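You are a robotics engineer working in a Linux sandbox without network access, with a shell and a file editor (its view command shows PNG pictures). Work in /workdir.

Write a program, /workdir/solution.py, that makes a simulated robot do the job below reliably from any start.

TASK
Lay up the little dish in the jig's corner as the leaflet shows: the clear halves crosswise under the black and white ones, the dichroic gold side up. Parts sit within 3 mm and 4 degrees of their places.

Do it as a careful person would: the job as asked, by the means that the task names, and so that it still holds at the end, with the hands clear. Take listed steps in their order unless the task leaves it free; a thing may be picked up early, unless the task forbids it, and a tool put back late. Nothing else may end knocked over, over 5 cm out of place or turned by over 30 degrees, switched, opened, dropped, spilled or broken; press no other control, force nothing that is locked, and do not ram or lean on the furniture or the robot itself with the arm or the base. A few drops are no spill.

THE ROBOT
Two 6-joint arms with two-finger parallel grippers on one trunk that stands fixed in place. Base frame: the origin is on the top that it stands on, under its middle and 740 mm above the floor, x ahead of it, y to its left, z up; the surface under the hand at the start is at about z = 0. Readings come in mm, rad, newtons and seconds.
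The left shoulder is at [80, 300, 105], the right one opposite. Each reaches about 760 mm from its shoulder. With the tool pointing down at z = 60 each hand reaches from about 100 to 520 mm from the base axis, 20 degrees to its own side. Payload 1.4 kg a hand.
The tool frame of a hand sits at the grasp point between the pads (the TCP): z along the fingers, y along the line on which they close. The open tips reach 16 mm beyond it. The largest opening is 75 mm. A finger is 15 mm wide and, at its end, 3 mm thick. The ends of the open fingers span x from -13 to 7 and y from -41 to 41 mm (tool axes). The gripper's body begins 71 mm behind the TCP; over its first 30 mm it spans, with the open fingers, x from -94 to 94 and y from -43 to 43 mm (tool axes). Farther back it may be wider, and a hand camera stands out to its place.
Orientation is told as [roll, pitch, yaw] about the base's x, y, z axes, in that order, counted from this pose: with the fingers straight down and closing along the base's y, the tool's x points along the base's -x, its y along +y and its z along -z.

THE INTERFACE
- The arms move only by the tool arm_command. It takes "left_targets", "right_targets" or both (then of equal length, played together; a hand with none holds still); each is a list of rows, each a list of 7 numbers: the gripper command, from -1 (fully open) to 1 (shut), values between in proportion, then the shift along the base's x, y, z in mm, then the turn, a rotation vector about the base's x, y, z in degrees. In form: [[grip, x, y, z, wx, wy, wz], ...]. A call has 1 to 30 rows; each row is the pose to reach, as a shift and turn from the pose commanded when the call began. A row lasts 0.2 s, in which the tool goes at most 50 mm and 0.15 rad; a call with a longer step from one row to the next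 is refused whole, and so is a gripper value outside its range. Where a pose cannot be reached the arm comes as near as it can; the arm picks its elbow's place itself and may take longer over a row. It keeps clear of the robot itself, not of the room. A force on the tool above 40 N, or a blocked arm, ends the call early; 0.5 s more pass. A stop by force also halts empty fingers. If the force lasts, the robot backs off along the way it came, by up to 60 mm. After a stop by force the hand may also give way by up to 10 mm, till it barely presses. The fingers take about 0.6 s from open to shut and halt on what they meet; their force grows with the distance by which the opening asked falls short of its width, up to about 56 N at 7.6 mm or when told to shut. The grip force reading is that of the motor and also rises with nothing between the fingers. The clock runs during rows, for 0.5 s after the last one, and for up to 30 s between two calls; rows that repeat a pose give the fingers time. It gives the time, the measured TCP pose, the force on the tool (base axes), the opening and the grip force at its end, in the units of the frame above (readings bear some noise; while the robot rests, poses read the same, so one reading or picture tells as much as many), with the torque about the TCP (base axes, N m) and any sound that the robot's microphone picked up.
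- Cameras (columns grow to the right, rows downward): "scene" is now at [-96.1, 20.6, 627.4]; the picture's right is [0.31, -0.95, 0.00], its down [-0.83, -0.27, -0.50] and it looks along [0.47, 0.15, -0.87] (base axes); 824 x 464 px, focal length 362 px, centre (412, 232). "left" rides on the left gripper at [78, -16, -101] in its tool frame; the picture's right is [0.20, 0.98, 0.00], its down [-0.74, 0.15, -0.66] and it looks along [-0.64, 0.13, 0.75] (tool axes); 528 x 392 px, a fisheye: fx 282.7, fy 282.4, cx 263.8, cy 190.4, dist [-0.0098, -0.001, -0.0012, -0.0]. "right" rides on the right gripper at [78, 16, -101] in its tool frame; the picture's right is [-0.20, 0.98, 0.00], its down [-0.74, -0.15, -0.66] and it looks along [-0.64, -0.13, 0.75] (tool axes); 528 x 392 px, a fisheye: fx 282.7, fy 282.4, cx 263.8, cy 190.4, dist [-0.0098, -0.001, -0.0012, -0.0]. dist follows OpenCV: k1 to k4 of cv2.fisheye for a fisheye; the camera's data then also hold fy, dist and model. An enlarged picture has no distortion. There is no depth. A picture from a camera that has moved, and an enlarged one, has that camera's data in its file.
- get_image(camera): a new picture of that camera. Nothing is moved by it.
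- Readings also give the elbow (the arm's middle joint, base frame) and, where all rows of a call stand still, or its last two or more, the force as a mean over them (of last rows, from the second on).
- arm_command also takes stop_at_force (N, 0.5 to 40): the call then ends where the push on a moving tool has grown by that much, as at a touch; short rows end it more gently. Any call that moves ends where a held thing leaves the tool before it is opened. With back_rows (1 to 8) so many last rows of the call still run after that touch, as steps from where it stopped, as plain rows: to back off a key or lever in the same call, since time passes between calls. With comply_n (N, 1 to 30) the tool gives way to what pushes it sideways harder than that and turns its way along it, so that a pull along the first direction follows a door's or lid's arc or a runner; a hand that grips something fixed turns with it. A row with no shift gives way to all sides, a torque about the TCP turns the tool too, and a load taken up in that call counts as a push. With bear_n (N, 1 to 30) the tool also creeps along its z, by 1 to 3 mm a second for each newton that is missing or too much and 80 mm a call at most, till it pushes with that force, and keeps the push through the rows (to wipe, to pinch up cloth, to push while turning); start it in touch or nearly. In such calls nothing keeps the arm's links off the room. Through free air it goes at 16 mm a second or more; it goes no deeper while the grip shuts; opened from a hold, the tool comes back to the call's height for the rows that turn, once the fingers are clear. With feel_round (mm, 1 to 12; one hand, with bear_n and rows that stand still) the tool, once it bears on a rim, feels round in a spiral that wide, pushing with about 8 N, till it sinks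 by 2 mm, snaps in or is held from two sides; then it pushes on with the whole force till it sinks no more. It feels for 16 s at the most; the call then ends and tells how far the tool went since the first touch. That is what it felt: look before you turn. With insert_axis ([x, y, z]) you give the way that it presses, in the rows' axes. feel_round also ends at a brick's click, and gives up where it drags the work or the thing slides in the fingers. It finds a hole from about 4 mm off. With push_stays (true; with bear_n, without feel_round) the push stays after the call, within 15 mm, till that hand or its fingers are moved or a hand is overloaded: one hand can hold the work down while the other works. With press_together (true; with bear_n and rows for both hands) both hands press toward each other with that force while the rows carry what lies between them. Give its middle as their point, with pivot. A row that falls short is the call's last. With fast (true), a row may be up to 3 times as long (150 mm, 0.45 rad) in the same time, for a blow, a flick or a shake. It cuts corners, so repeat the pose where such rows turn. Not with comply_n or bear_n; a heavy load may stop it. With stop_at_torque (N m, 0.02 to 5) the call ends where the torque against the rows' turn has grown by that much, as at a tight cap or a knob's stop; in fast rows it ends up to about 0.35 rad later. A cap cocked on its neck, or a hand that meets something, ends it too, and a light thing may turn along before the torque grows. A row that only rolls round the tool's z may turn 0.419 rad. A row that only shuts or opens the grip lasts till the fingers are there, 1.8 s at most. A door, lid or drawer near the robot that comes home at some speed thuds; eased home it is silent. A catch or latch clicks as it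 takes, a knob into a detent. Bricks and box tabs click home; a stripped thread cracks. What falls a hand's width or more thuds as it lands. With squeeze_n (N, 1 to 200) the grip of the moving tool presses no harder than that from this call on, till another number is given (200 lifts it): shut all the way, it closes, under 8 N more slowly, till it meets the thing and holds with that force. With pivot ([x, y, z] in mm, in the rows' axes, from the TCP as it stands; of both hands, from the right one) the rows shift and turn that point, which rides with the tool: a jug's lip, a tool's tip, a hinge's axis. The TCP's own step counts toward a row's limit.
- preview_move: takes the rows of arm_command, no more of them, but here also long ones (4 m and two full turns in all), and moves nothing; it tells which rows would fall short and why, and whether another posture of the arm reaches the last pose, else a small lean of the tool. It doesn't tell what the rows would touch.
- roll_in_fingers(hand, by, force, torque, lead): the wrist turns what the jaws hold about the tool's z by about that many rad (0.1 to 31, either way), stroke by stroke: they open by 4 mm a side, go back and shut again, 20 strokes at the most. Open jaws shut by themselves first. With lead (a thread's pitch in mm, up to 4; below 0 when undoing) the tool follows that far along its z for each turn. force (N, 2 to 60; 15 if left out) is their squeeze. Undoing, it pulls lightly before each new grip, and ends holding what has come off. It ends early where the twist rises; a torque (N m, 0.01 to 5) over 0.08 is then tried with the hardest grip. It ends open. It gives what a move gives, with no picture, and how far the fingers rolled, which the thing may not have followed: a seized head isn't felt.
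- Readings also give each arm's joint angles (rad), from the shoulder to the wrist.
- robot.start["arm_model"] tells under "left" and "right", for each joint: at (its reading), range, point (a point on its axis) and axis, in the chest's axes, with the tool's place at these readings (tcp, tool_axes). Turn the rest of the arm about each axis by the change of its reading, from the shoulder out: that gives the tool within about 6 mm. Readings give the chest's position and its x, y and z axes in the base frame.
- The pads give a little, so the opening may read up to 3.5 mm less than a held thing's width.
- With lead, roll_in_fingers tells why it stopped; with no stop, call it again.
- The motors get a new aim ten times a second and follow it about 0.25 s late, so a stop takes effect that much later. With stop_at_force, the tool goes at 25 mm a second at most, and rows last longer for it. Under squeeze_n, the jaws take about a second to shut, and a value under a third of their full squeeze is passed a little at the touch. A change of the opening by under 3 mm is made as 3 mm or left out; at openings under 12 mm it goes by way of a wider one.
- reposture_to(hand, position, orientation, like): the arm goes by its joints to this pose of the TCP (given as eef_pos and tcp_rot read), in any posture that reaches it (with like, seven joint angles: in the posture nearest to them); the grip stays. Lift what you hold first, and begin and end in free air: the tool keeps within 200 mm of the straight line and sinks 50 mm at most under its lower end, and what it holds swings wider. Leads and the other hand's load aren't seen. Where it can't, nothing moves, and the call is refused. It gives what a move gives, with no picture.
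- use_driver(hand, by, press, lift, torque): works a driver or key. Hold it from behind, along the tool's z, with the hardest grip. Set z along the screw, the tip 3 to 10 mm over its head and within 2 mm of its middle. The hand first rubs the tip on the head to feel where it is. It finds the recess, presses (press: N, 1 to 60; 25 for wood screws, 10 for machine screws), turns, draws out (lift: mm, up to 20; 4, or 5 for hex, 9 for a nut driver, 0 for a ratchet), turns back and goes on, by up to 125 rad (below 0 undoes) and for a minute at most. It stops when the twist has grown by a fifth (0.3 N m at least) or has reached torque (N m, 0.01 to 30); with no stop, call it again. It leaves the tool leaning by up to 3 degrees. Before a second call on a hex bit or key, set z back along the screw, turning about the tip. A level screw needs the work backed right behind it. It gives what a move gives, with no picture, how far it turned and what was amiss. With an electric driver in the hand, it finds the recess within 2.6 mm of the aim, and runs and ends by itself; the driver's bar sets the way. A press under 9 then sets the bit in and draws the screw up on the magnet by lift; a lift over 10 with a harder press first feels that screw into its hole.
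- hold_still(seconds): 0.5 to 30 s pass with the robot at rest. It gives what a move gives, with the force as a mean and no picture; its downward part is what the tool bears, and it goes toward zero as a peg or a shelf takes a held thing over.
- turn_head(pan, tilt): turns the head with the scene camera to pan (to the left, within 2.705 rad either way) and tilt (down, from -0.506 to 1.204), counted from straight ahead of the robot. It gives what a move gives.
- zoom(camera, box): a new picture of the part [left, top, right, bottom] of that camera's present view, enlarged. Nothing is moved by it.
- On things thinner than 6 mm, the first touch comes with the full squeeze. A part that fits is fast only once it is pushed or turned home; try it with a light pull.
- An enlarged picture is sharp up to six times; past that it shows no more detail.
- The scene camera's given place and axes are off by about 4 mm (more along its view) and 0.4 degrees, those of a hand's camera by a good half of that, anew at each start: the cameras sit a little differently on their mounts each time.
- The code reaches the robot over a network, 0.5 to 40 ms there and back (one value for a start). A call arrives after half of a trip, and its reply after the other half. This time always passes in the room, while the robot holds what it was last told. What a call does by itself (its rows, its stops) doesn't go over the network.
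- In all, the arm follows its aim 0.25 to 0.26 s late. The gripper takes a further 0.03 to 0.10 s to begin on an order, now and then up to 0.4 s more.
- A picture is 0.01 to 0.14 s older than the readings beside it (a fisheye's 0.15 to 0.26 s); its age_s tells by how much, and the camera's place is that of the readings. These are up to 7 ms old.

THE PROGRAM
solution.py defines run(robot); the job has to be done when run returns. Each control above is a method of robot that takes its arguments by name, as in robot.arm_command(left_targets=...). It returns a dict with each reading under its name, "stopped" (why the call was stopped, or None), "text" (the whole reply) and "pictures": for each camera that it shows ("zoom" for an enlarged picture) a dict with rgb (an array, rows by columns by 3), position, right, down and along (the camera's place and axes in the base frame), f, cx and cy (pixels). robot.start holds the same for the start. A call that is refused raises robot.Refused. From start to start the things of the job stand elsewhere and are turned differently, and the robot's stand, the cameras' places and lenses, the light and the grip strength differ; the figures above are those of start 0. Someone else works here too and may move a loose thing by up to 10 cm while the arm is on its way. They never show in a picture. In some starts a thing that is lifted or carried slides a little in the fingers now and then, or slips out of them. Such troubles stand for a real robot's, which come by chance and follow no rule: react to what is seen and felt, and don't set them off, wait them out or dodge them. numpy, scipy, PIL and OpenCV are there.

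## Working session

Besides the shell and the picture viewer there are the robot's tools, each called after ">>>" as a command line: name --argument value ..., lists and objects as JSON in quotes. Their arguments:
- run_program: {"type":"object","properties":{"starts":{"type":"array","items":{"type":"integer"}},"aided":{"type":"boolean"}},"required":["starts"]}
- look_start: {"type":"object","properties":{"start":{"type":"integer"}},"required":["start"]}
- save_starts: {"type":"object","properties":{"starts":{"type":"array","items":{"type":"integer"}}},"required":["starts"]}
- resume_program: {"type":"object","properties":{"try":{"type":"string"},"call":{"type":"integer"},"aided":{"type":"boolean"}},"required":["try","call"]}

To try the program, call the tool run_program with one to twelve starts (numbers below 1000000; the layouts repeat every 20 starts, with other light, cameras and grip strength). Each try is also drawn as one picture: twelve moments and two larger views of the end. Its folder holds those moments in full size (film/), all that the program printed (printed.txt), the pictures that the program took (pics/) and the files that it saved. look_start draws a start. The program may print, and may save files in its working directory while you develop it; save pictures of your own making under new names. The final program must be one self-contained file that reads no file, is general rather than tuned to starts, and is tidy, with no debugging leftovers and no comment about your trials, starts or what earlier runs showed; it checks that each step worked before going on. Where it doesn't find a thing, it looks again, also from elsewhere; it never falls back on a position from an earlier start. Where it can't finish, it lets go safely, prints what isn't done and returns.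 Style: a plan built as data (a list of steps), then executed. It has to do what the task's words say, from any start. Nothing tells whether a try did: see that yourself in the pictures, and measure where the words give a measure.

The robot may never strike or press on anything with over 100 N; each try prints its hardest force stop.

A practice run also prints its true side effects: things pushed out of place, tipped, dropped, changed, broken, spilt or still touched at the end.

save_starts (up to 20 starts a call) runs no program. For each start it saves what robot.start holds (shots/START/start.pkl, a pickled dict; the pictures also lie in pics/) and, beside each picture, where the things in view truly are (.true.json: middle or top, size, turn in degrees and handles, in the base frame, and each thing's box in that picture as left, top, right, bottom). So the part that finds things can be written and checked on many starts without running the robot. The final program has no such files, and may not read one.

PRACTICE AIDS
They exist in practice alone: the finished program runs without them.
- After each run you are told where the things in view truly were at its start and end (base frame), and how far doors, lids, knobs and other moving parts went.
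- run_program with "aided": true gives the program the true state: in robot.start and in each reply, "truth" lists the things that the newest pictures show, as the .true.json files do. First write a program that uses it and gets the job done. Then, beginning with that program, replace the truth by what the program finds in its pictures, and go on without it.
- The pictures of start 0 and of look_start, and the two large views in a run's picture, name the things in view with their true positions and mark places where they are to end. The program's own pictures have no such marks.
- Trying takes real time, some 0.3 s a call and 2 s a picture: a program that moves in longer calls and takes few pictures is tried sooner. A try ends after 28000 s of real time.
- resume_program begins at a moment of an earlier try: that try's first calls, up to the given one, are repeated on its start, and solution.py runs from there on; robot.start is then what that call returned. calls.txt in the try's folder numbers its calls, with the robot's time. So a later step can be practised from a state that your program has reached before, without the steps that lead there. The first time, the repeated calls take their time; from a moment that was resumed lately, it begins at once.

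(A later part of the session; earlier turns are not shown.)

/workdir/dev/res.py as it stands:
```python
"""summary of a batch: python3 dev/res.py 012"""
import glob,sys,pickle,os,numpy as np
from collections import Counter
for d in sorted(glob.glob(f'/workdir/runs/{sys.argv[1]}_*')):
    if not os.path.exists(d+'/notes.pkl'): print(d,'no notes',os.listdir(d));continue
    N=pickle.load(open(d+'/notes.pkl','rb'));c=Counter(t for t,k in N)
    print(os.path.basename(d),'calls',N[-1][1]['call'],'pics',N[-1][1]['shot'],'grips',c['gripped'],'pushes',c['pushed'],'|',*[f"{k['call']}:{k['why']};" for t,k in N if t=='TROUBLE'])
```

>>> run_program --starts '[210,223,227,233,236,237,239,241,243,250,252,255]' --aided true

```text
start 210: the program ran to its end; ended at 366 s after 257 calls; force stops 0; side effects: none; picture: runs/026_start210/film.png
truly, at the start (base frame, mm): clear glass half middle [380.0, 537.0, 21.0], turned -93.0 degrees; clear glass half middle [375.0, 447.0, 21.0], turned -93.0 degrees; black glass half middle [371.0, 357.0, 21.0], turned -93.0 degrees; white glass half middle [230.0, 1.0, 21.0], turned -115.0 degrees; broad dichroic bar middle [223.0, -86.0, 21.0], turned -115.0 degrees; slim dichroic bar middle [169.0, -61.0, 21.0], turned -115.0 degrees; dichroic oblong middle [194.0, -150.0, 21.0], turned -115.0 degrees; little dichroic square middle [139.0, -125.0, 21.0], turned -115.0 degrees; turquoise frit pebble middle [170.0, -201.0, 23.0], turned -115.0 degrees; turquoise frit pebble middle [116.0, -176.0, 23.0], turned -115.0 degrees; ribbed sheet rest middle [375.0, 447.0, 10.0], turned -93.0 degrees; lay-up leaflet middle [587.0, 210.0, 133.0], turned -87.0 degrees; sealed aqua frit jar middle [630.0, -220.0, 48.0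], turned -102.0 degrees; sealed ivory frit jar middle [660.0, -320.0, 48.0], turned -82.0 degrees; ribbed offcut rest middle [188.0, -90.0, 10.0], turned -115.0 degrees
truly, at the end (base frame, mm): clear glass half middle [308.0, 156.0, 14.0], turned -180.0 degrees; clear glass half middle [365.0, 200.0, 14.0], turned 0.0 degrees; black glass half middle [371.0, 357.0, 21.0], turned -93.0 degrees; white glass half middle [230.0, 1.0, 21.0], turned -115.0 degrees; broad dichroic bar middle [223.0, -86.0, 21.0], turned -115.0 degrees; slim dichroic bar middle [169.0, -61.0, 21.0], turned -115.0 degrees; dichroic oblong middle [194.0, -150.0, 21.0], turned -115.0 degrees; little dichroic square middle [139.0, -125.0, 21.0], turned -115.0 degrees; turquoise frit pebble middle [170.0, -201.0, 23.0], turned -115.0 degrees; turquoise frit pebble middle [116.0, -176.0, 23.0], turned -115.0 degrees; ribbed sheet rest middle [375.0, 447.0, 10.0], turned -93.0 degrees; lay-up leaflet middle [587.0, 210.0, 133.0], turned -87.0 degrees; ribbed offcut rest middle [188.0, -90.0, 10.0], turned -115.0 degrees; sealed aqua frit jar middle [630.0, -220.0, 48.0], turned -102.0 degrees; sealed ivory frit jar middle [660.0, -320.0, 48.0], turned -82.0 degrees
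Starting over with this step: the clear half has moved.
Starting over with this step: the left hand can't make out where it is.
Starting over with this step: the left hand can't make out where it is.
Starting over with this step: the left hand can't make out where it is.
Starting over with this step: the left hand can't make out where it is.
Starting over with this step: the left hand can't make out where it is.
Starting over with this step: the left hand can't make out where it is.
Stopping: the left hand can't make out where it is.
Not in place: clear half, black half, white half, broad bar, slim bar, oblong, square, pebble, pebble.

start 223: the program ran to its end; ended at 638 s after 431 calls; force stops 0; side effects: none; picture: runs/026_start223/film.png
truly, at the start (base frame, mm): clear glass half middle [299.0, 592.0, 21.0], turned -78.0 degrees; clear glass half middle [318.0, 505.0, 21.0], turned -78.0 degrees; black glass half middle [338.0, 417.0, 21.0], turned -78.0 degrees; white glass half middle [176.0, 61.0, 21.0], turned -64.0 degrees; broad dichroic bar middle [239.0, 0.0, 21.0], turned -64.0 degrees; slim dichroic bar middle [185.0, -26.0, 21.0], turned -64.0 degrees; dichroic oblong middle [269.0, -63.0, 21.0], turned -64.0 degrees; little dichroic square middle [215.0, -89.0, 21.0], turned -64.0 degrees; turquoise frit pebble middle [293.0, -114.0, 23.0], turned -64.0 degrees; turquoise frit pebble middle [239.0, -140.0, 23.0], turned -64.0 degrees; lay-up leaflet middle [590.0, 283.0, 133.0], turned -80.0 degrees; ribbed sheet rest middle [318.0, 505.0, 10.0], turned -78.0 degrees; sealed aqua frit jar middle [630.0, -220.0, 48.0], turned -102.0 degrees; sealed ivory frit jar middle [660.0, -320.0, 48.0], turned -82.0 degrees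; ribbed offcut rest middle [220.0, -29.0, 10.0], turned -64.0 degrees
truly, at the end (base frame, mm): clear glass half middle [315.0, 200.0, 14.0], turned -180.0 degrees; clear glass half middle [365.0, 200.0, 14.0], turned 0.0 degrees; black glass half middle [340.0, 225.0, 17.0], turned -90.0 degrees; white glass half middle [340.0, 175.0, 17.0], turned 90.0 degrees; broad dichroic bar middle [377.0, 225.0, 20.0], turned -91.0 degrees; slim dichroic bar middle [302.0, 225.0, 20.0], turned -90.0 degrees; dichroic oblong middle [349.0, 226.0, 20.0], turned -90.0 degrees; little dichroic square middle [322.0, 226.0, 20.0], turned -180.0 degrees; turquoise frit pebble middle [365.0, 175.0, 22.0], turned -35.0 degrees; turquoise frit pebble middle [315.0, 174.0, 22.0], turned -35.0 degrees; ribbed sheet rest middle [318.0, 505.0, 10.0], turned -78.0 degrees; lay-up leaflet middle [590.0, 283.0, 133.0], turned -80.0 degrees; ribbed offcut rest middle [219.0, -29.0, 10.0], turned -64.0 degrees; sealed aqua frit jar middle [630.0, -220.0, 48.0], turned -102.0 degrees; sealed ivory frit jar middle [660.0, -320.0, 48.0], turned -82.0 degrees
The dish is laid up.

start 227: the program ran to its end; ended at 604 s after 420 calls; force stops 0; side effects: none; picture: runs/026_start227/film.png
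truly, at the start (base frame, mm): clear glass half middle [227.0, 8.0, 21.0], turned -118.0 degrees; clear glass half middle [186.0, -72.0, 21.0], turned -118.0 degrees; black glass half middle [144.0, -151.0, 21.0], turned -118.0 degrees; white glass half middle [324.0, -437.0, 21.0], turned -109.0 degrees; broad dichroic bar middle [326.0, -525.0, 21.0], turned -109.0 degrees; slim dichroic bar middle [269.0, -505.0, 21.0], turned -109.0 degrees; dichroic oblong middle [303.0, -591.0, 21.0], turned -109.0 degrees; little dichroic square middle [246.0, -571.0, 21.0], turned -109.0 degrees; turquoise frit pebble middle [285.0, -644.0, 23.0], turned -109.0 degrees; turquoise frit pebble middle [228.0, -624.0, 23.0], turned -109.0 degrees; ribbed offcut rest middle [291.0, -532.0, 10.0], turned -109.0 degrees; ribbed sheet rest middle [186.0, -72.0, 10.0], turned -118.0 degrees
truly, at the end (base frame, mm): clear glass half middle [315.0, -200.0, 14.0], turned 0.0 degrees; black glass half middle [340.0, -175.0, 17.0], turned 90.0 degrees; white glass half middle [340.0, -225.0, 17.0], turned -90.0 degrees; broad dichroic bar middle [375.0, -176.0, 20.0], turned -90.0 degrees; slim dichroic bar middle [302.0, -175.0, 20.0], turned -90.0 degrees; dichroic oblong middle [348.0, -177.0, 20.0], turned -90.0 degrees; little dichroic square middle [322.0, -175.0, 20.0], turned -180.0 degrees; turquoise frit pebble middle [315.0, -225.0, 22.0], turned -137.0 degrees; turquoise frit pebble middle [365.0, -226.0, 22.0], turned -19.0 degrees; ribbed offcut rest middle [291.0, -532.0, 10.0], turned -109.0 degrees; ribbed sheet rest middle [186.0, -72.0, 10.0], turned -118.0 degrees; lay-up leaflet middle [594.0, -148.0, 133.0], turned -100.0 degrees
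The dish is laid up.

start 233: the program ran to its end; ended at 635 s after 430 calls; force stops 0; side effects: none; picture: runs/026_start233/film.png
truly, at the start (base frame, mm): clear glass half middle [223.0, 87.0, 21.0], turned -103.0 degrees; clear glass half middle [202.0, 0.0, 21.0], turned -103.0 degrees; black glass half middle [181.0, -88.0, 21.0], turned -103.0 degrees; white glass half middle [303.0, -376.0, 21.0], turned -80.0 degrees; broad dichroic bar middle [347.0, -452.0, 21.0], turned -80.0 degrees; slim dichroic bar middle [288.0, -462.0, 21.0], turned -80.0 degrees; dichroic oblong middle [359.0, -521.0, 21.0], turned -80.0 degrees; little dichroic square middle [300.0, -531.0, 21.0], turned -80.0 degrees; turquoise frit pebble middle [369.0, -576.0, 23.0], turned -80.0 degrees; turquoise frit pebble middle [310.0, -586.0, 23.0], turned -80.0 degrees; ribbed offcut rest middle [320.0, -475.0, 10.0], turned -80.0 degrees; ribbed sheet rest middle [202.0, 0.0, 10.0], turned -103.0 degrees; sealed aqua frit jar middle [630.0, -620.0, 48.0], turned -102.0 degrees
truly, at the end (base frame, mm): clear glass half middle [315.0, -200.0, 14.0], turned 0.0 degrees; clear glass half middle [365.0, -200.0, 14.0], turned 0.0 degrees; black glass half middle [340.0, -175.0, 17.0], turned 90.0 degrees; white glass half middle [340.0, -225.0, 17.0], turned -90.0 degrees; broad dichroic bar middle [375.0, -175.0, 20.0], turned -90.0 degrees; slim dichroic bar middle [302.0, -174.0, 20.0], turned -90.0 degrees; dichroic oblong middle [349.0, -174.0, 20.0], turned -89.0 degrees; little dichroic square middle [322.0, -175.0, 20.0], turned -179.0 degrees; turquoise frit pebble middle [364.0, -226.0, 22.0], turned -19.0 degrees; turquoise frit pebble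 middle [314.0, -225.0, 22.0], turned -109.0 degrees; ribbed offcut rest middle [320.0, -475.0, 10.0], turned -80.0 degrees; lay-up leaflet middle [573.0, -312.0, 133.0], turned -100.0 degrees; ribbed sheet rest middle [202.0, 0.0, 10.0], turned -103.0 degrees
Starting over with this step: the clear half slipped out of the fingers.
The dish is laid up.

start 236: the program ran to its end; ended at 652 s after 462 calls; force stops 0; side effects: none; picture: runs/026_start236/film.png
truly, at the start (base frame, mm): clear glass half middle [206.0, 100.0, 21.0], turned -103.0 degrees; clear glass half middle [186.0, 12.0, 21.0], turned -103.0 degrees; black glass half middle [166.0, -76.0, 21.0], turned -103.0 degrees; white glass half middle [284.0, -408.0, 21.0], turned -81.0 degrees; broad dichroic bar middle [327.0, -484.0, 21.0], turned -81.0 degrees; slim dichroic bar middle [268.0, -494.0, 21.0], turned -81.0 degrees; dichroic oblong middle [339.0, -553.0, 21.0], turned -81.0 degrees; turquoise frit pebble middle [348.0, -608.0, 23.0], turned -81.0 degrees; turquoise frit pebble middle [288.0, -618.0, 23.0], turned -81.0 degrees; ribbed offcut rest middle [301.0, -507.0, 10.0], turned -81.0 degrees; ribbed sheet rest middle [186.0, 12.0, 10.0], turned -103.0 degrees; sealed aqua frit jar middle [630.0, -620.0, 48.0], turned -102.0 degrees
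truly, at the end (base frame, mm): clear glass half middle [315.0, -200.0, 14.0], turned 0.0 degrees; black glass half middle [340.0, -175.0, 17.0], turned 90.0 degrees; white glass half middle [340.0, -225.0, 17.0], turned -90.0 degrees; broad dichroic bar middle [375.0, -176.0, 20.0], turned -90.0 degrees; slim dichroic bar middle [302.0, -175.0, 20.0], turned -90.0 degrees; dichroic oblong middle [349.0, -175.0, 20.0], turned 90.0 degrees; little dichroic square middle [322.0, -175.0, 20.0], turned -180.0 degrees; turquoise frit pebble middle [365.0, -225.0, 22.0], turned -17.0 degrees; turquoise frit pebble middle [314.0, -226.0, 22.0], turned -110.0 degrees; ribbed offcut rest middle [301.0, -507.0, 10.0], turned -81.0 degrees; lay-up leaflet middle [548.0, -334.0, 133.0], turned -106.0 degrees; ribbed sheet rest middle [186.0, 12.0, 10.0], turned -103.0 degrees
Starting over with this step: the black half slipped out of the fingers.
Starting over with this step: the oblong slipped out of the fingers.
The dish is laid up.

start 237: the program ran to its end; ended at 1025 s after 646 calls; force stops 0; side effects: none; picture: runs/026_start237/film.png
truly, at the start (base frame, mm): clear glass half middle [347.0, 519.0, 21.0], turned -74.0 degrees; clear glass half middle [372.0, 432.0, 21.0], turned -74.0 degrees; black glass half middle [398.0, 346.0, 21.0], turned -74.0 degrees; white glass half middle [259.0, -43.0, 21.0], turned -99.0 degrees; broad dichroic bar middle [276.0, -128.0, 21.0], turned -99.0 degrees; slim dichroic bar middle [217.0, -119.0, 21.0], turned -99.0 degrees; dichroic oblong middle [266.0, -197.0, 21.0], turned -99.0 degrees; little dichroic square middle [206.0, -188.0, 21.0], turned -99.0 degrees; turquoise frit pebble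 middle [257.0, -253.0, 23.0], turned -99.0 degrees; turquoise frit pebble middle [198.0, -244.0, 23.0], turned -99.0 degrees; ribbed sheet rest middle [372.0, 432.0, 10.0], turned -74.0 degrees; sealed aqua frit jar middle [630.0, -270.0, 48.0], turned -102.0 degrees; ribbed offcut rest middle [244.0, -141.0, 10.0], turned -99.0 degrees; lay-up leaflet middle [627.0, 180.0, 133.0], turned -83.0 degrees; sealed ivory frit jar middle [660.0, -370.0, 48.0], turned -82.0 degrees
truly, at the end (base frame, mm): clear glass half middle [315.0, 150.0, 14.0], turned 180.0 degrees; clear glass half middle [365.0, 150.0, 14.0], turned 180.0 degrees; black glass half middle [340.0, 175.0, 17.0], turned -90.0 degrees; white glass half middle [340.0, 125.0, 17.0], turned -90.0 degrees; broad dichroic bar middle [376.0, 176.0, 20.0], turned -90.0 degrees; slim dichroic bar middle [302.0, 175.0, 20.0], turned -90.0 degrees; dichroic oblong middle [348.0, 176.0, 20.0], turned 90.0 degrees; little dichroic square middle [323.0, 176.0, 20.0], turned 0.0 degrees; turquoise frit pebble middle [364.0, 125.0, 22.0], turned -12.0 degrees; turquoise frit pebble middle [316.0, 125.0, 22.0], turned 140.0 degrees; ribbed sheet rest middle [372.0, 432.0, 10.0], turned -74.0 degrees; ribbed offcut rest middle [244.0, -141.0, 10.0], turned -99.0 degrees; sealed aqua frit jar middle [630.0, -270.0, 48.0], turned -102.0 degrees; lay-up leaflet middle [627.0, 180.0, 133.0], turned -83.0 degrees; sealed ivory frit jar middle [660.0, -370.0, 48.0], turned -82.0 degrees
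Starting over with this step: the oblong isn't where it was.
Starting over with this step: something is under the fingers.
The dish is laid up.

start 239: the program ran to its end; ended at 646 s after 432 calls; force stops 0; side effects: none; picture: runs/026_start239/film.png
truly, at the start (base frame, mm): clear glass half middle [309.0, 497.0, 21.0], turned -108.0 degrees; clear glass half middle [281.0, 411.0, 21.0], turned -108.0 degrees; black glass half middle [252.0, 326.0, 21.0], turned -108.0 degrees; white glass half middle [176.0, -10.0, 21.0], turned -78.0 degrees; broad dichroic bar middle [222.0, -84.0, 21.0], turned -78.0 degrees; slim dichroic bar middle [164.0, -97.0, 21.0], turned -78.0 degrees; dichroic oblong middle [237.0, -153.0, 21.0], turned -78.0 degrees; little dichroic square middle [178.0, -165.0, 21.0], turned -78.0 degrees; turquoise frit pebble middle [249.0, -208.0, 23.0], turned -78.0 degrees; turquoise frit pebble middle [190.0, -220.0, 23.0], turned -78.0 degrees; ribbed sheet rest middle [281.0, 411.0, 10.0], turned -108.0 degrees; sealed aqua frit jar middle [630.0, -270.0, 48.0], turned -102.0 degrees; lay-up leaflet middle [558.0, 99.0, 133.0], turned -86.0 degrees; sealed ivory frit jar middle [660.0, -370.0, 48.0], turned -82.0 degrees; ribbed offcut rest middle [197.0, -108.0, 10.0], turned -78.0 degrees
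truly, at the end (base frame, mm): clear glass half middle [315.0, 150.0, 14.0], turned -180.0 degrees; clear glass half middle [365.0, 150.0, 14.0], turned -180.0 degrees; black glass half middle [340.0, 175.0, 17.0], turned -90.0 degrees; white glass half middle [340.0, 125.0, 17.0], turned 90.0 degrees; broad dichroic bar middle [376.0, 176.0, 20.0], turned -90.0 degrees; slim dichroic bar middle [302.0, 175.0, 20.0], turned -90.0 degrees; dichroic oblong middle [349.0, 176.0, 20.0], turned -90.0 degrees; little dichroic square middle [322.0, 173.0, 20.0], turned -90.0 degrees; turquoise frit pebble middle [365.0, 126.0, 22.0], turned 102.0 degrees; turquoise frit pebble middle [315.0, 126.0, 22.0], turned 134.0 degrees; ribbed sheet rest middle [281.0, 411.0, 10.0], turned -108.0 degrees; ribbed offcut rest middle [197.0, -108.0, 10.0], turned -78.0 degrees; lay-up leaflet middle [558.0, 99.0, 133.0], turned -86.0 degrees; sealed aqua frit jar middle [630.0, -270.0, 48.0], turned -102.0 degrees; sealed ivory frit jar middle [660.0, -370.0, 48.0], turned -82.0 degrees
The dish is laid up.

start 241: the program ran to its end; ended at 1057 s after 751 calls; force stops 1, the hardest at 40 N; side effects: none; picture: runs/026_start241/film.png
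truly, at the start (base frame, mm): clear glass half middle [318.0, 377.0, 21.0], turned -84.0 degrees; clear glass half middle [327.0, 287.0, 21.0], turned -84.0 degrees; black glass half middle [337.0, 198.0, 21.0], turned -84.0 degrees; white glass half middle [281.0, -171.0, 21.0], turned -66.0 degrees; broad dichroic bar middle [342.0, -234.0, 21.0], turned -66.0 degrees; slim dichroic bar middle [287.0, -259.0, 21.0], turned -66.0 degrees; dichroic oblong middle [371.0, -298.0, 21.0], turned -66.0 degrees; little dichroic square middle [316.0, -322.0, 21.0], turned -66.0 degrees; turquoise frit pebble middle [394.0, -349.0, 23.0], turned -66.0 degrees; turquoise frit pebble middle [339.0, -373.0, 23.0], turned -66.0 degrees; ribbed sheet rest middle [327.0, 287.0, 10.0], turned -84.0 degrees; ribbed offcut rest middle [322.0, -263.0, 10.0], turned -66.0 degrees; sealed aqua frit jar middle [630.0, -370.0, 48.0], turned -102.0 degrees; sealed ivory frit jar middle [660.0, -470.0, 48.0], turned -82.0 degrees; lay-up leaflet middle [607.0, 8.0, 133.0], turned -106.0 degrees
truly, at the end (base frame, mm): clear glass half middle [315.0, 50.0, 14.0], turned 180.0 degrees; clear glass half middle [365.0, 49.0, 14.0], turned -180.0 degrees; black glass half middle [340.0, 75.0, 17.0], turned -90.0 degrees; white glass half middle [340.0, 25.0, 17.0], turned -90.0 degrees; broad dichroic bar middle [376.0, 77.0, 20.0], turned 90.0 degrees; slim dichroic bar middle [302.0, 75.0, 20.0], turned 90.0 degrees; dichroic oblong middle [349.0, 77.0, 20.0], turned 90.0 degrees; little dichroic square middle [319.0, 67.0, 25.0], turned -135.0 degrees; turquoise frit pebble middle [394.0, -349.0, 23.0], turned -66.0 degrees; turquoise frit pebble middle [339.0, -373.0, 23.0],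 turned -66.0 degrees; ribbed sheet rest middle [327.0, 287.0, 10.0], turned -84.0 degrees; ribbed offcut rest middle [322.0, -263.0, 10.0], turned -66.0 degrees; sealed aqua frit jar middle [630.0, -370.0, 48.0], turned -102.0 degrees; sealed ivory frit jar middle [660.0, -470.0, 48.0], turned -82.0 degrees
Starting over with this step: the clear half slipped out of the fingers.
Starting over with this step: the square isn't where it was.
Starting over with this step: the square isn't where it was.
Starting over with this step: the square can't be found.
Starting over with this step: the square can't be found.
Starting over with this step: the square can't be found.
Not in place: square, pebble, pebble.

start 243: the program ran to its end; ended at 674 s after 456 calls; force stops 0; side effects: none; picture: runs/026_start243/film.png
truly, at the start (base frame, mm): clear glass half middle [299.0, 592.0, 21.0], turned -78.0 degrees; clear glass half middle [318.0, 505.0, 21.0], turned -78.0 degrees; black glass half middle [338.0, 417.0, 21.0], turned -78.0 degrees; white glass half middle [176.0, 61.0, 21.0], turned -64.0 degrees; broad dichroic bar middle [239.0, 0.0, 21.0], turned -64.0 degrees; slim dichroic bar middle [185.0, -26.0, 21.0], turned -64.0 degrees; dichroic oblong middle [269.0, -63.0, 21.0], turned -64.0 degrees; little dichroic square middle [215.0, -89.0, 21.0], turned -64.0 degrees; turquoise frit pebble middle [293.0, -114.0, 23.0], turned -64.0 degrees; turquoise frit pebble middle [239.0, -140.0, 23.0], turned -64.0 degrees; lay-up leaflet middle [590.0, 283.0, 133.0], turned -80.0 degrees; ribbed sheet rest middle [318.0, 505.0, 10.0], turned -78.0 degrees; sealed aqua frit jar middle [630.0, -220.0, 48.0], turned -102.0 degrees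; sealed ivory frit jar middle [660.0, -320.0, 48.0], turned -82.0 degrees; ribbed offcut rest middle [220.0, -29.0, 10.0], turned -64.0 degrees
truly, at the end (base frame, mm): clear glass half middle [315.0, 200.0, 14.0], turned 180.0 degrees; clear glass half middle [365.0, 200.0, 14.0], turned 0.0 degrees; black glass half middle [340.0, 225.0, 17.0], turned -90.0 degrees; white glass half middle [340.0, 175.0, 17.0], turned 90.0 degrees; broad dichroic bar middle [377.0, 224.0, 20.0], turned -90.0 degrees; slim dichroic bar middle [303.0, 224.0, 20.0], turned -90.0 degrees; dichroic oblong middle [350.0, 226.0, 20.0], turned -90.0 degrees; little dichroic square middle [323.0, 225.0, 20.0], turned 179.0 degrees; turquoise frit pebble middle [365.0, 174.0, 22.0], turned -155.0 degrees; turquoise frit pebble middle [314.0, 175.0, 22.0], turned -65.0 degrees; ribbed sheet rest middle [318.0, 505.0, 10.0], turned -78.0 degrees; lay-up leaflet middle [590.0, 283.0, 133.0], turned -80.0 degrees; ribbed offcut rest middle [220.0, -29.0, 10.0], turned -64.0 degrees; sealed aqua frit jar middle [630.0, -220.0, 48.0], turned -102.0 degrees; sealed ivory frit jar middle [660.0, -320.0, 48.0], turned -82.0 degrees
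Starting over with this step: the clear half slipped out of the fingers.
Starting over with this step: the white half slipped out of the fingers.
The dish is laid up.

start 250: the program ran to its end; ended at 603 s after 430 calls; force stops 0; side effects: none; picture: runs/026_start250/film.png
truly, at the start (base frame, mm): clear glass half middle [380.0, 537.0, 21.0], turned -93.0 degrees; clear glass half middle [375.0, 447.0, 21.0], turned -93.0 degrees; black glass half middle [371.0, 357.0, 21.0], turned -93.0 degrees; white glass half middle [230.0, 1.0, 21.0], turned -115.0 degrees; broad dichroic bar middle [223.0, -86.0, 21.0], turned -115.0 degrees; slim dichroic bar middle [169.0, -61.0, 21.0], turned -115.0 degrees; dichroic oblong middle [194.0, -150.0, 21.0], turned -115.0 degrees; little dichroic square middle [139.0, -125.0, 21.0], turned -115.0 degrees; turquoise frit pebble middle [170.0, -201.0, 23.0], turned -115.0 degrees; turquoise frit pebble middle [116.0, -176.0, 23.0], turned -115.0 degrees; ribbed sheet rest middle [375.0, 447.0, 10.0], turned -93.0 degrees; lay-up leaflet middle [587.0, 210.0, 133.0], turned -87.0 degrees; sealed aqua frit jar middle [630.0, -220.0, 48.0], turned -102.0 degrees; sealed ivory frit jar middle [660.0, -320.0, 48.0], turned -82.0 degrees; ribbed offcut rest middle [188.0, -90.0, 10.0], turned -115.0 degrees
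truly, at the end (base frame, mm): clear glass half middle [315.0, 200.0, 14.0], turned 180.0 degrees; clear glass half middle [365.0, 200.0, 14.0], turned 0.0 degrees; black glass half middle [340.0, 225.0, 17.0], turned -90.0 degrees; white glass half middle [340.0, 175.0, 17.0], turned -90.0 degrees; broad dichroic bar middle [377.0, 225.0, 20.0], turned -90.0 degrees; slim dichroic bar middle [302.0, 225.0, 20.0], turned -90.0 degrees; dichroic oblong middle [349.0, 223.0, 20.0], turned -90.0 degrees; little dichroic square middle [323.0, 226.0, 20.0], turned 180.0 degrees; turquoise frit pebble middle [365.0, 175.0, 22.0], turned 36.0 degrees; turquoise frit pebble middle [315.0, 174.0, 22.0], turned -85.0 degrees; ribbed sheet rest middle [375.0, 447.0, 10.0], turned -93.0 degrees; ribbed offcut rest middle [188.0, -90.0, 10.0], turned -115.0 degrees; lay-up leaflet middle [587.0, 210.0, 133.0], turned -87.0 degrees; sealed aqua frit jar middle [630.0, -220.0, 48.0], turned -102.0 degrees; sealed ivory frit jar middle [660.0, -320.0, 48.0], turned -82.0 degrees
The dish is laid up.

start 252: the program ran to its end; ended at 924 s after 626 calls; force stops 0; side effects: none; picture: runs/026_start252/film.png
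truly, at the start (base frame, mm): clear glass half middle [274.0, 355.0, 21.0], turned -108.0 degrees; clear glass half middle [246.0, 270.0, 21.0], turned -108.0 degrees; black glass half middle [218.0, 184.0, 21.0], turned -108.0 degrees; white glass half middle [322.0, -216.0, 21.0], turned -94.0 degrees; broad dichroic bar middle [347.0, -299.0, 21.0], turned -94.0 degrees; slim dichroic bar middle [287.0, -295.0, 21.0], turned -94.0 degrees; dichroic oblong middle [342.0, -369.0, 21.0], turned -94.0 degrees; little dichroic square middle [282.0, -365.0, 21.0], turned -94.0 degrees; turquoise frit pebble middle [339.0, -425.0, 23.0], turned -94.0 degrees; turquoise frit pebble middle [279.0, -421.0, 23.0], turned -94.0 degrees; ribbed offcut rest middle [316.0, -315.0, 10.0], turned -94.0 degrees; ribbed sheet rest middle [246.0, 270.0, 10.0], turned -108.0 degrees; sealed aqua frit jar middle [630.0, -420.0, 48.0], turned -102.0 degrees; lay-up leaflet middle [557.0, -12.0, 133.0], turned -80.0 degrees; sealed ivory frit jar middle [660.0, -520.0, 48.0], turned -82.0 degrees
truly, at the end (base frame, mm): clear glass half middle [315.0, 0.0, 14.0], turned 180.0 degrees; clear glass half middle [365.0, 0.0, 14.0], turned 180.0 degrees; black glass half middle [340.0, 25.0, 17.0], turned -90.0 degrees; white glass half middle [340.0, -25.0, 17.0], turned -90.0 degrees; broad dichroic bar middle [376.0, 26.0, 20.0], turned 90.0 degrees; slim dichroic bar middle [302.0, 26.0, 20.0], turned 90.0 degrees; dichroic oblong middle [348.0, 25.0, 20.0], turned -90.0 degrees; little dichroic square middle [323.0, 25.0, 20.0], turned 180.0 degrees; turquoise frit pebble middle [366.0, -25.0, 22.0], turned -35.0 degrees; turquoise frit pebble middle [315.0, -25.0, 22.0],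 turned -124.0 degrees; ribbed offcut rest middle [316.0, -315.0, 10.0], turned -94.0 degrees; ribbed sheet rest middle [246.0, 270.0, 10.0], turned -108.0 degrees; sealed aqua frit jar middle [630.0, -420.0, 48.0], turned -102.0 degrees; sealed ivory frit jar middle [660.0, -520.0, 48.0], turned -82.0 degrees
Starting over with this step: the clear half slipped out of the fingers.
The dish is laid up.

start 255: the program ran to its end; ended at 684 s after 487 calls; force stops 0; side effects: none; picture: runs/026_start255/film.png
truly, at the start (base frame, mm): clear glass half middle [299.0, 339.0, 21.0], turned -117.0 degrees; clear glass half middle [258.0, 259.0, 21.0], turned -117.0 degrees; black glass half middle [218.0, 179.0, 21.0], turned -117.0 degrees; white glass half middle [234.0, -157.0, 21.0], turned -99.0 degrees; broad dichroic bar middle [250.0, -243.0, 21.0], turned -99.0 degrees; slim dichroic bar middle [191.0, -234.0, 21.0], turned -99.0 degrees; dichroic oblong middle [239.0, -312.0, 21.0], turned -99.0 degrees; little dichroic square middle [180.0, -303.0, 21.0], turned -99.0 degrees; turquoise frit pebble middle [231.0, -368.0, 23.0], turned -99.0 degrees; ribbed sheet rest middle [258.0, 259.0, 10.0], turned -117.0 degrees; ribbed offcut rest middle [218.0, -256.0, 10.0], turned -99.0 degrees; sealed aqua frit jar middle [630.0, -420.0, 48.0], turned -102.0 degrees; lay-up leaflet middle [545.0, -4.0, 133.0], turned -85.0 degrees; sealed ivory frit jar middle [660.0, -520.0, 48.0], turned -82.0 degrees
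truly, at the end (base frame, mm): clear glass half middle [315.0, 0.0, 14.0], turned 180.0 degrees; clear glass half middle [365.0, 0.0, 14.0], turned 180.0 degrees; black glass half middle [340.0, 25.0, 17.0], turned -90.0 degrees; white glass half middle [340.0, -25.0, 17.0], turned -90.0 degrees; broad dichroic bar middle [376.0, 25.0, 20.0], turned -90.0 degrees; slim dichroic bar middle [301.0, 25.0, 20.0], turned -90.0 degrees; dichroic oblong middle [349.0, 26.0, 20.0], turned -90.0 degrees; little dichroic square middle [323.0, 27.0, 20.0], turned 89.0 degrees; turquoise frit pebble middle [365.0, -24.0, 22.0], turned -39.0 degrees; turquoise frit pebble middle [315.0, -25.0, 22.0], turned 20.0 degrees; ribbed sheet rest middle [258.0, 259.0, 10.0], turned -117.0 degrees; ribbed offcut rest middle [218.0, -256.0, 10.0], turned -99.0 degrees; sealed aqua frit jar middle [630.0, -420.0, 48.0], turned -102.0 degrees; sealed ivory frit jar middle [660.0, -520.0, 48.0], turned -82.0 degrees
The dish is laid up.
```

```bash
cd /workdir && python3 dev/t57.py 026; python3 dev/res.py 026
```

```text
026_start210 44 calls; rests off [1. 1.] pieces off 1 1 2 0 1 2 2 2 1 2 apart 91
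026_start223 34 calls; rests off [1. 1.] pieces off 1 1 2 0 1 1 0 0 1 2 apart 91
026_start227 34 calls; rests off [1. 1.] pieces off 0 2 1 1 2 1 1 0 1 1 apart 90
026_start233 33 calls; rests off [1. 0.] pieces off 1 2 1 1 1 0 1 1 1 1 apart 90
026_start236 26 calls; rests off [1. 1.] pieces off 1 1 1 1 0 0 0 1 1 1 apart 90
026_start237 34 calls; rests off [1. 0.] pieces off 1 1 2 1 0 0 1 0 0 1 apart 90
026_start239 34 calls; rests off [1. 1.] pieces off 0 1 1 0 0 1 1 0 0 0 apart 90
026_start241 21 calls; rests off [0. 1.] pieces off 1 1 1 0 0 1 0 1 1 2 apart 90
026_start243 34 calls; rests off [2. 1.] pieces off 1 1 2 0 1 1 1 1 2 2 apart 91
026_start250 24 calls; rests off [1. 1.] pieces off 1 1 2 0 1 1 1 1 1 1 apart 91
026_start252 25 calls; rests off [0. 1.] pieces off 0 1 0 1 0 0 0 0 0 1 apart 90
026_start255 36 calls; rests off [0. 1.] pieces off 0 1 1 1 0 1 0 1 0 3 apart 92
026_start210 calls 257 pics 114 grips 2 pushes 2 | 114:the clear half has moved; 177:the left hand can't make out where it is; 191:the left hand can't make out where it is; 204:the left hand can't make out where it is; 217:the left hand can't make out where it is; 230:the left hand can't make out where it is; 243:the left hand can't make out where it is; 255:the left hand can't make out where it is;
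026_start223 calls 431 pics 139 grips 10 pushes 8 |
026_start227 calls 420 pics 142 grips 10 pushes 8 |
026_start233 calls 430 pics 144 grips 11 pushes 8 | 100:the clear half slipped out of the fingers;
026_start236 calls 462 pics 156 grips 12 pushes 8 | 147:the black half slipped out of the fingers; 327:the oblong slipped out of the fingers;
026_start237 calls 646 pics 233 grips 12 pushes 10 | 372:the oblong isn't where it was; 444:something is under the fingers;
026_start239 calls 432 pics 138 grips 10 pushes 8 |
026_start241 calls 751 pics 311 grips 10 pushes 8 | 36:the clear half slipped out of the fingers; 412:the square isn't where it was; 492:the square isn't where it was; 619:the square can't be found; 682:the square can't be found; 745:the square can't be found;
026_start243 calls 456 pics 150 grips 11 pushes 8 | 99:the clear half slipped out of the fingers; 212:the white half slipped out of the fingers;
026_start250 calls 430 pics 141 grips 11 pushes 8 |
026_start252 calls 626 pics 198 grips 11 pushes 14 | 40:the clear half slipped out of the fingers;
026_start255 calls 487 pics 151 grips 11 pushes 8 |
```

```bash
cd /workdir && ls && ls runs | tail -30 && wc -l src/*
```

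```text
build.py
dev
pics
runs
shots
solution.py
src
src_bak_013
src_bak_017
src_bak_018
src_bak_019
src_bak_023
start0
023_start163
023_start165
023_start166
023_start167
023_start174
023_start177
024_start163
024_start166
024_start174
024_start200
024_start202
024_start204
024_start205
024_start207
024_start208
024_start209
024_start210
024_start211
026_start210
026_start223
026_start227
026_start233
026_start236
026_start237
026_start239
026_start241
026_start243
026_start250
026_start252
026_start255
    15 src/00_head.py
   222 src/10_geometry.py
   122 src/20_fixtures.py
   107 src/25_survey.py
    66 src/30_kinematics.py
   212 src/40_arm.py
   305 src/50_pieces.py
   236 src/55_bench.py
   405 src/60_work.py
   183 src/70_job.py
  1873 total
```

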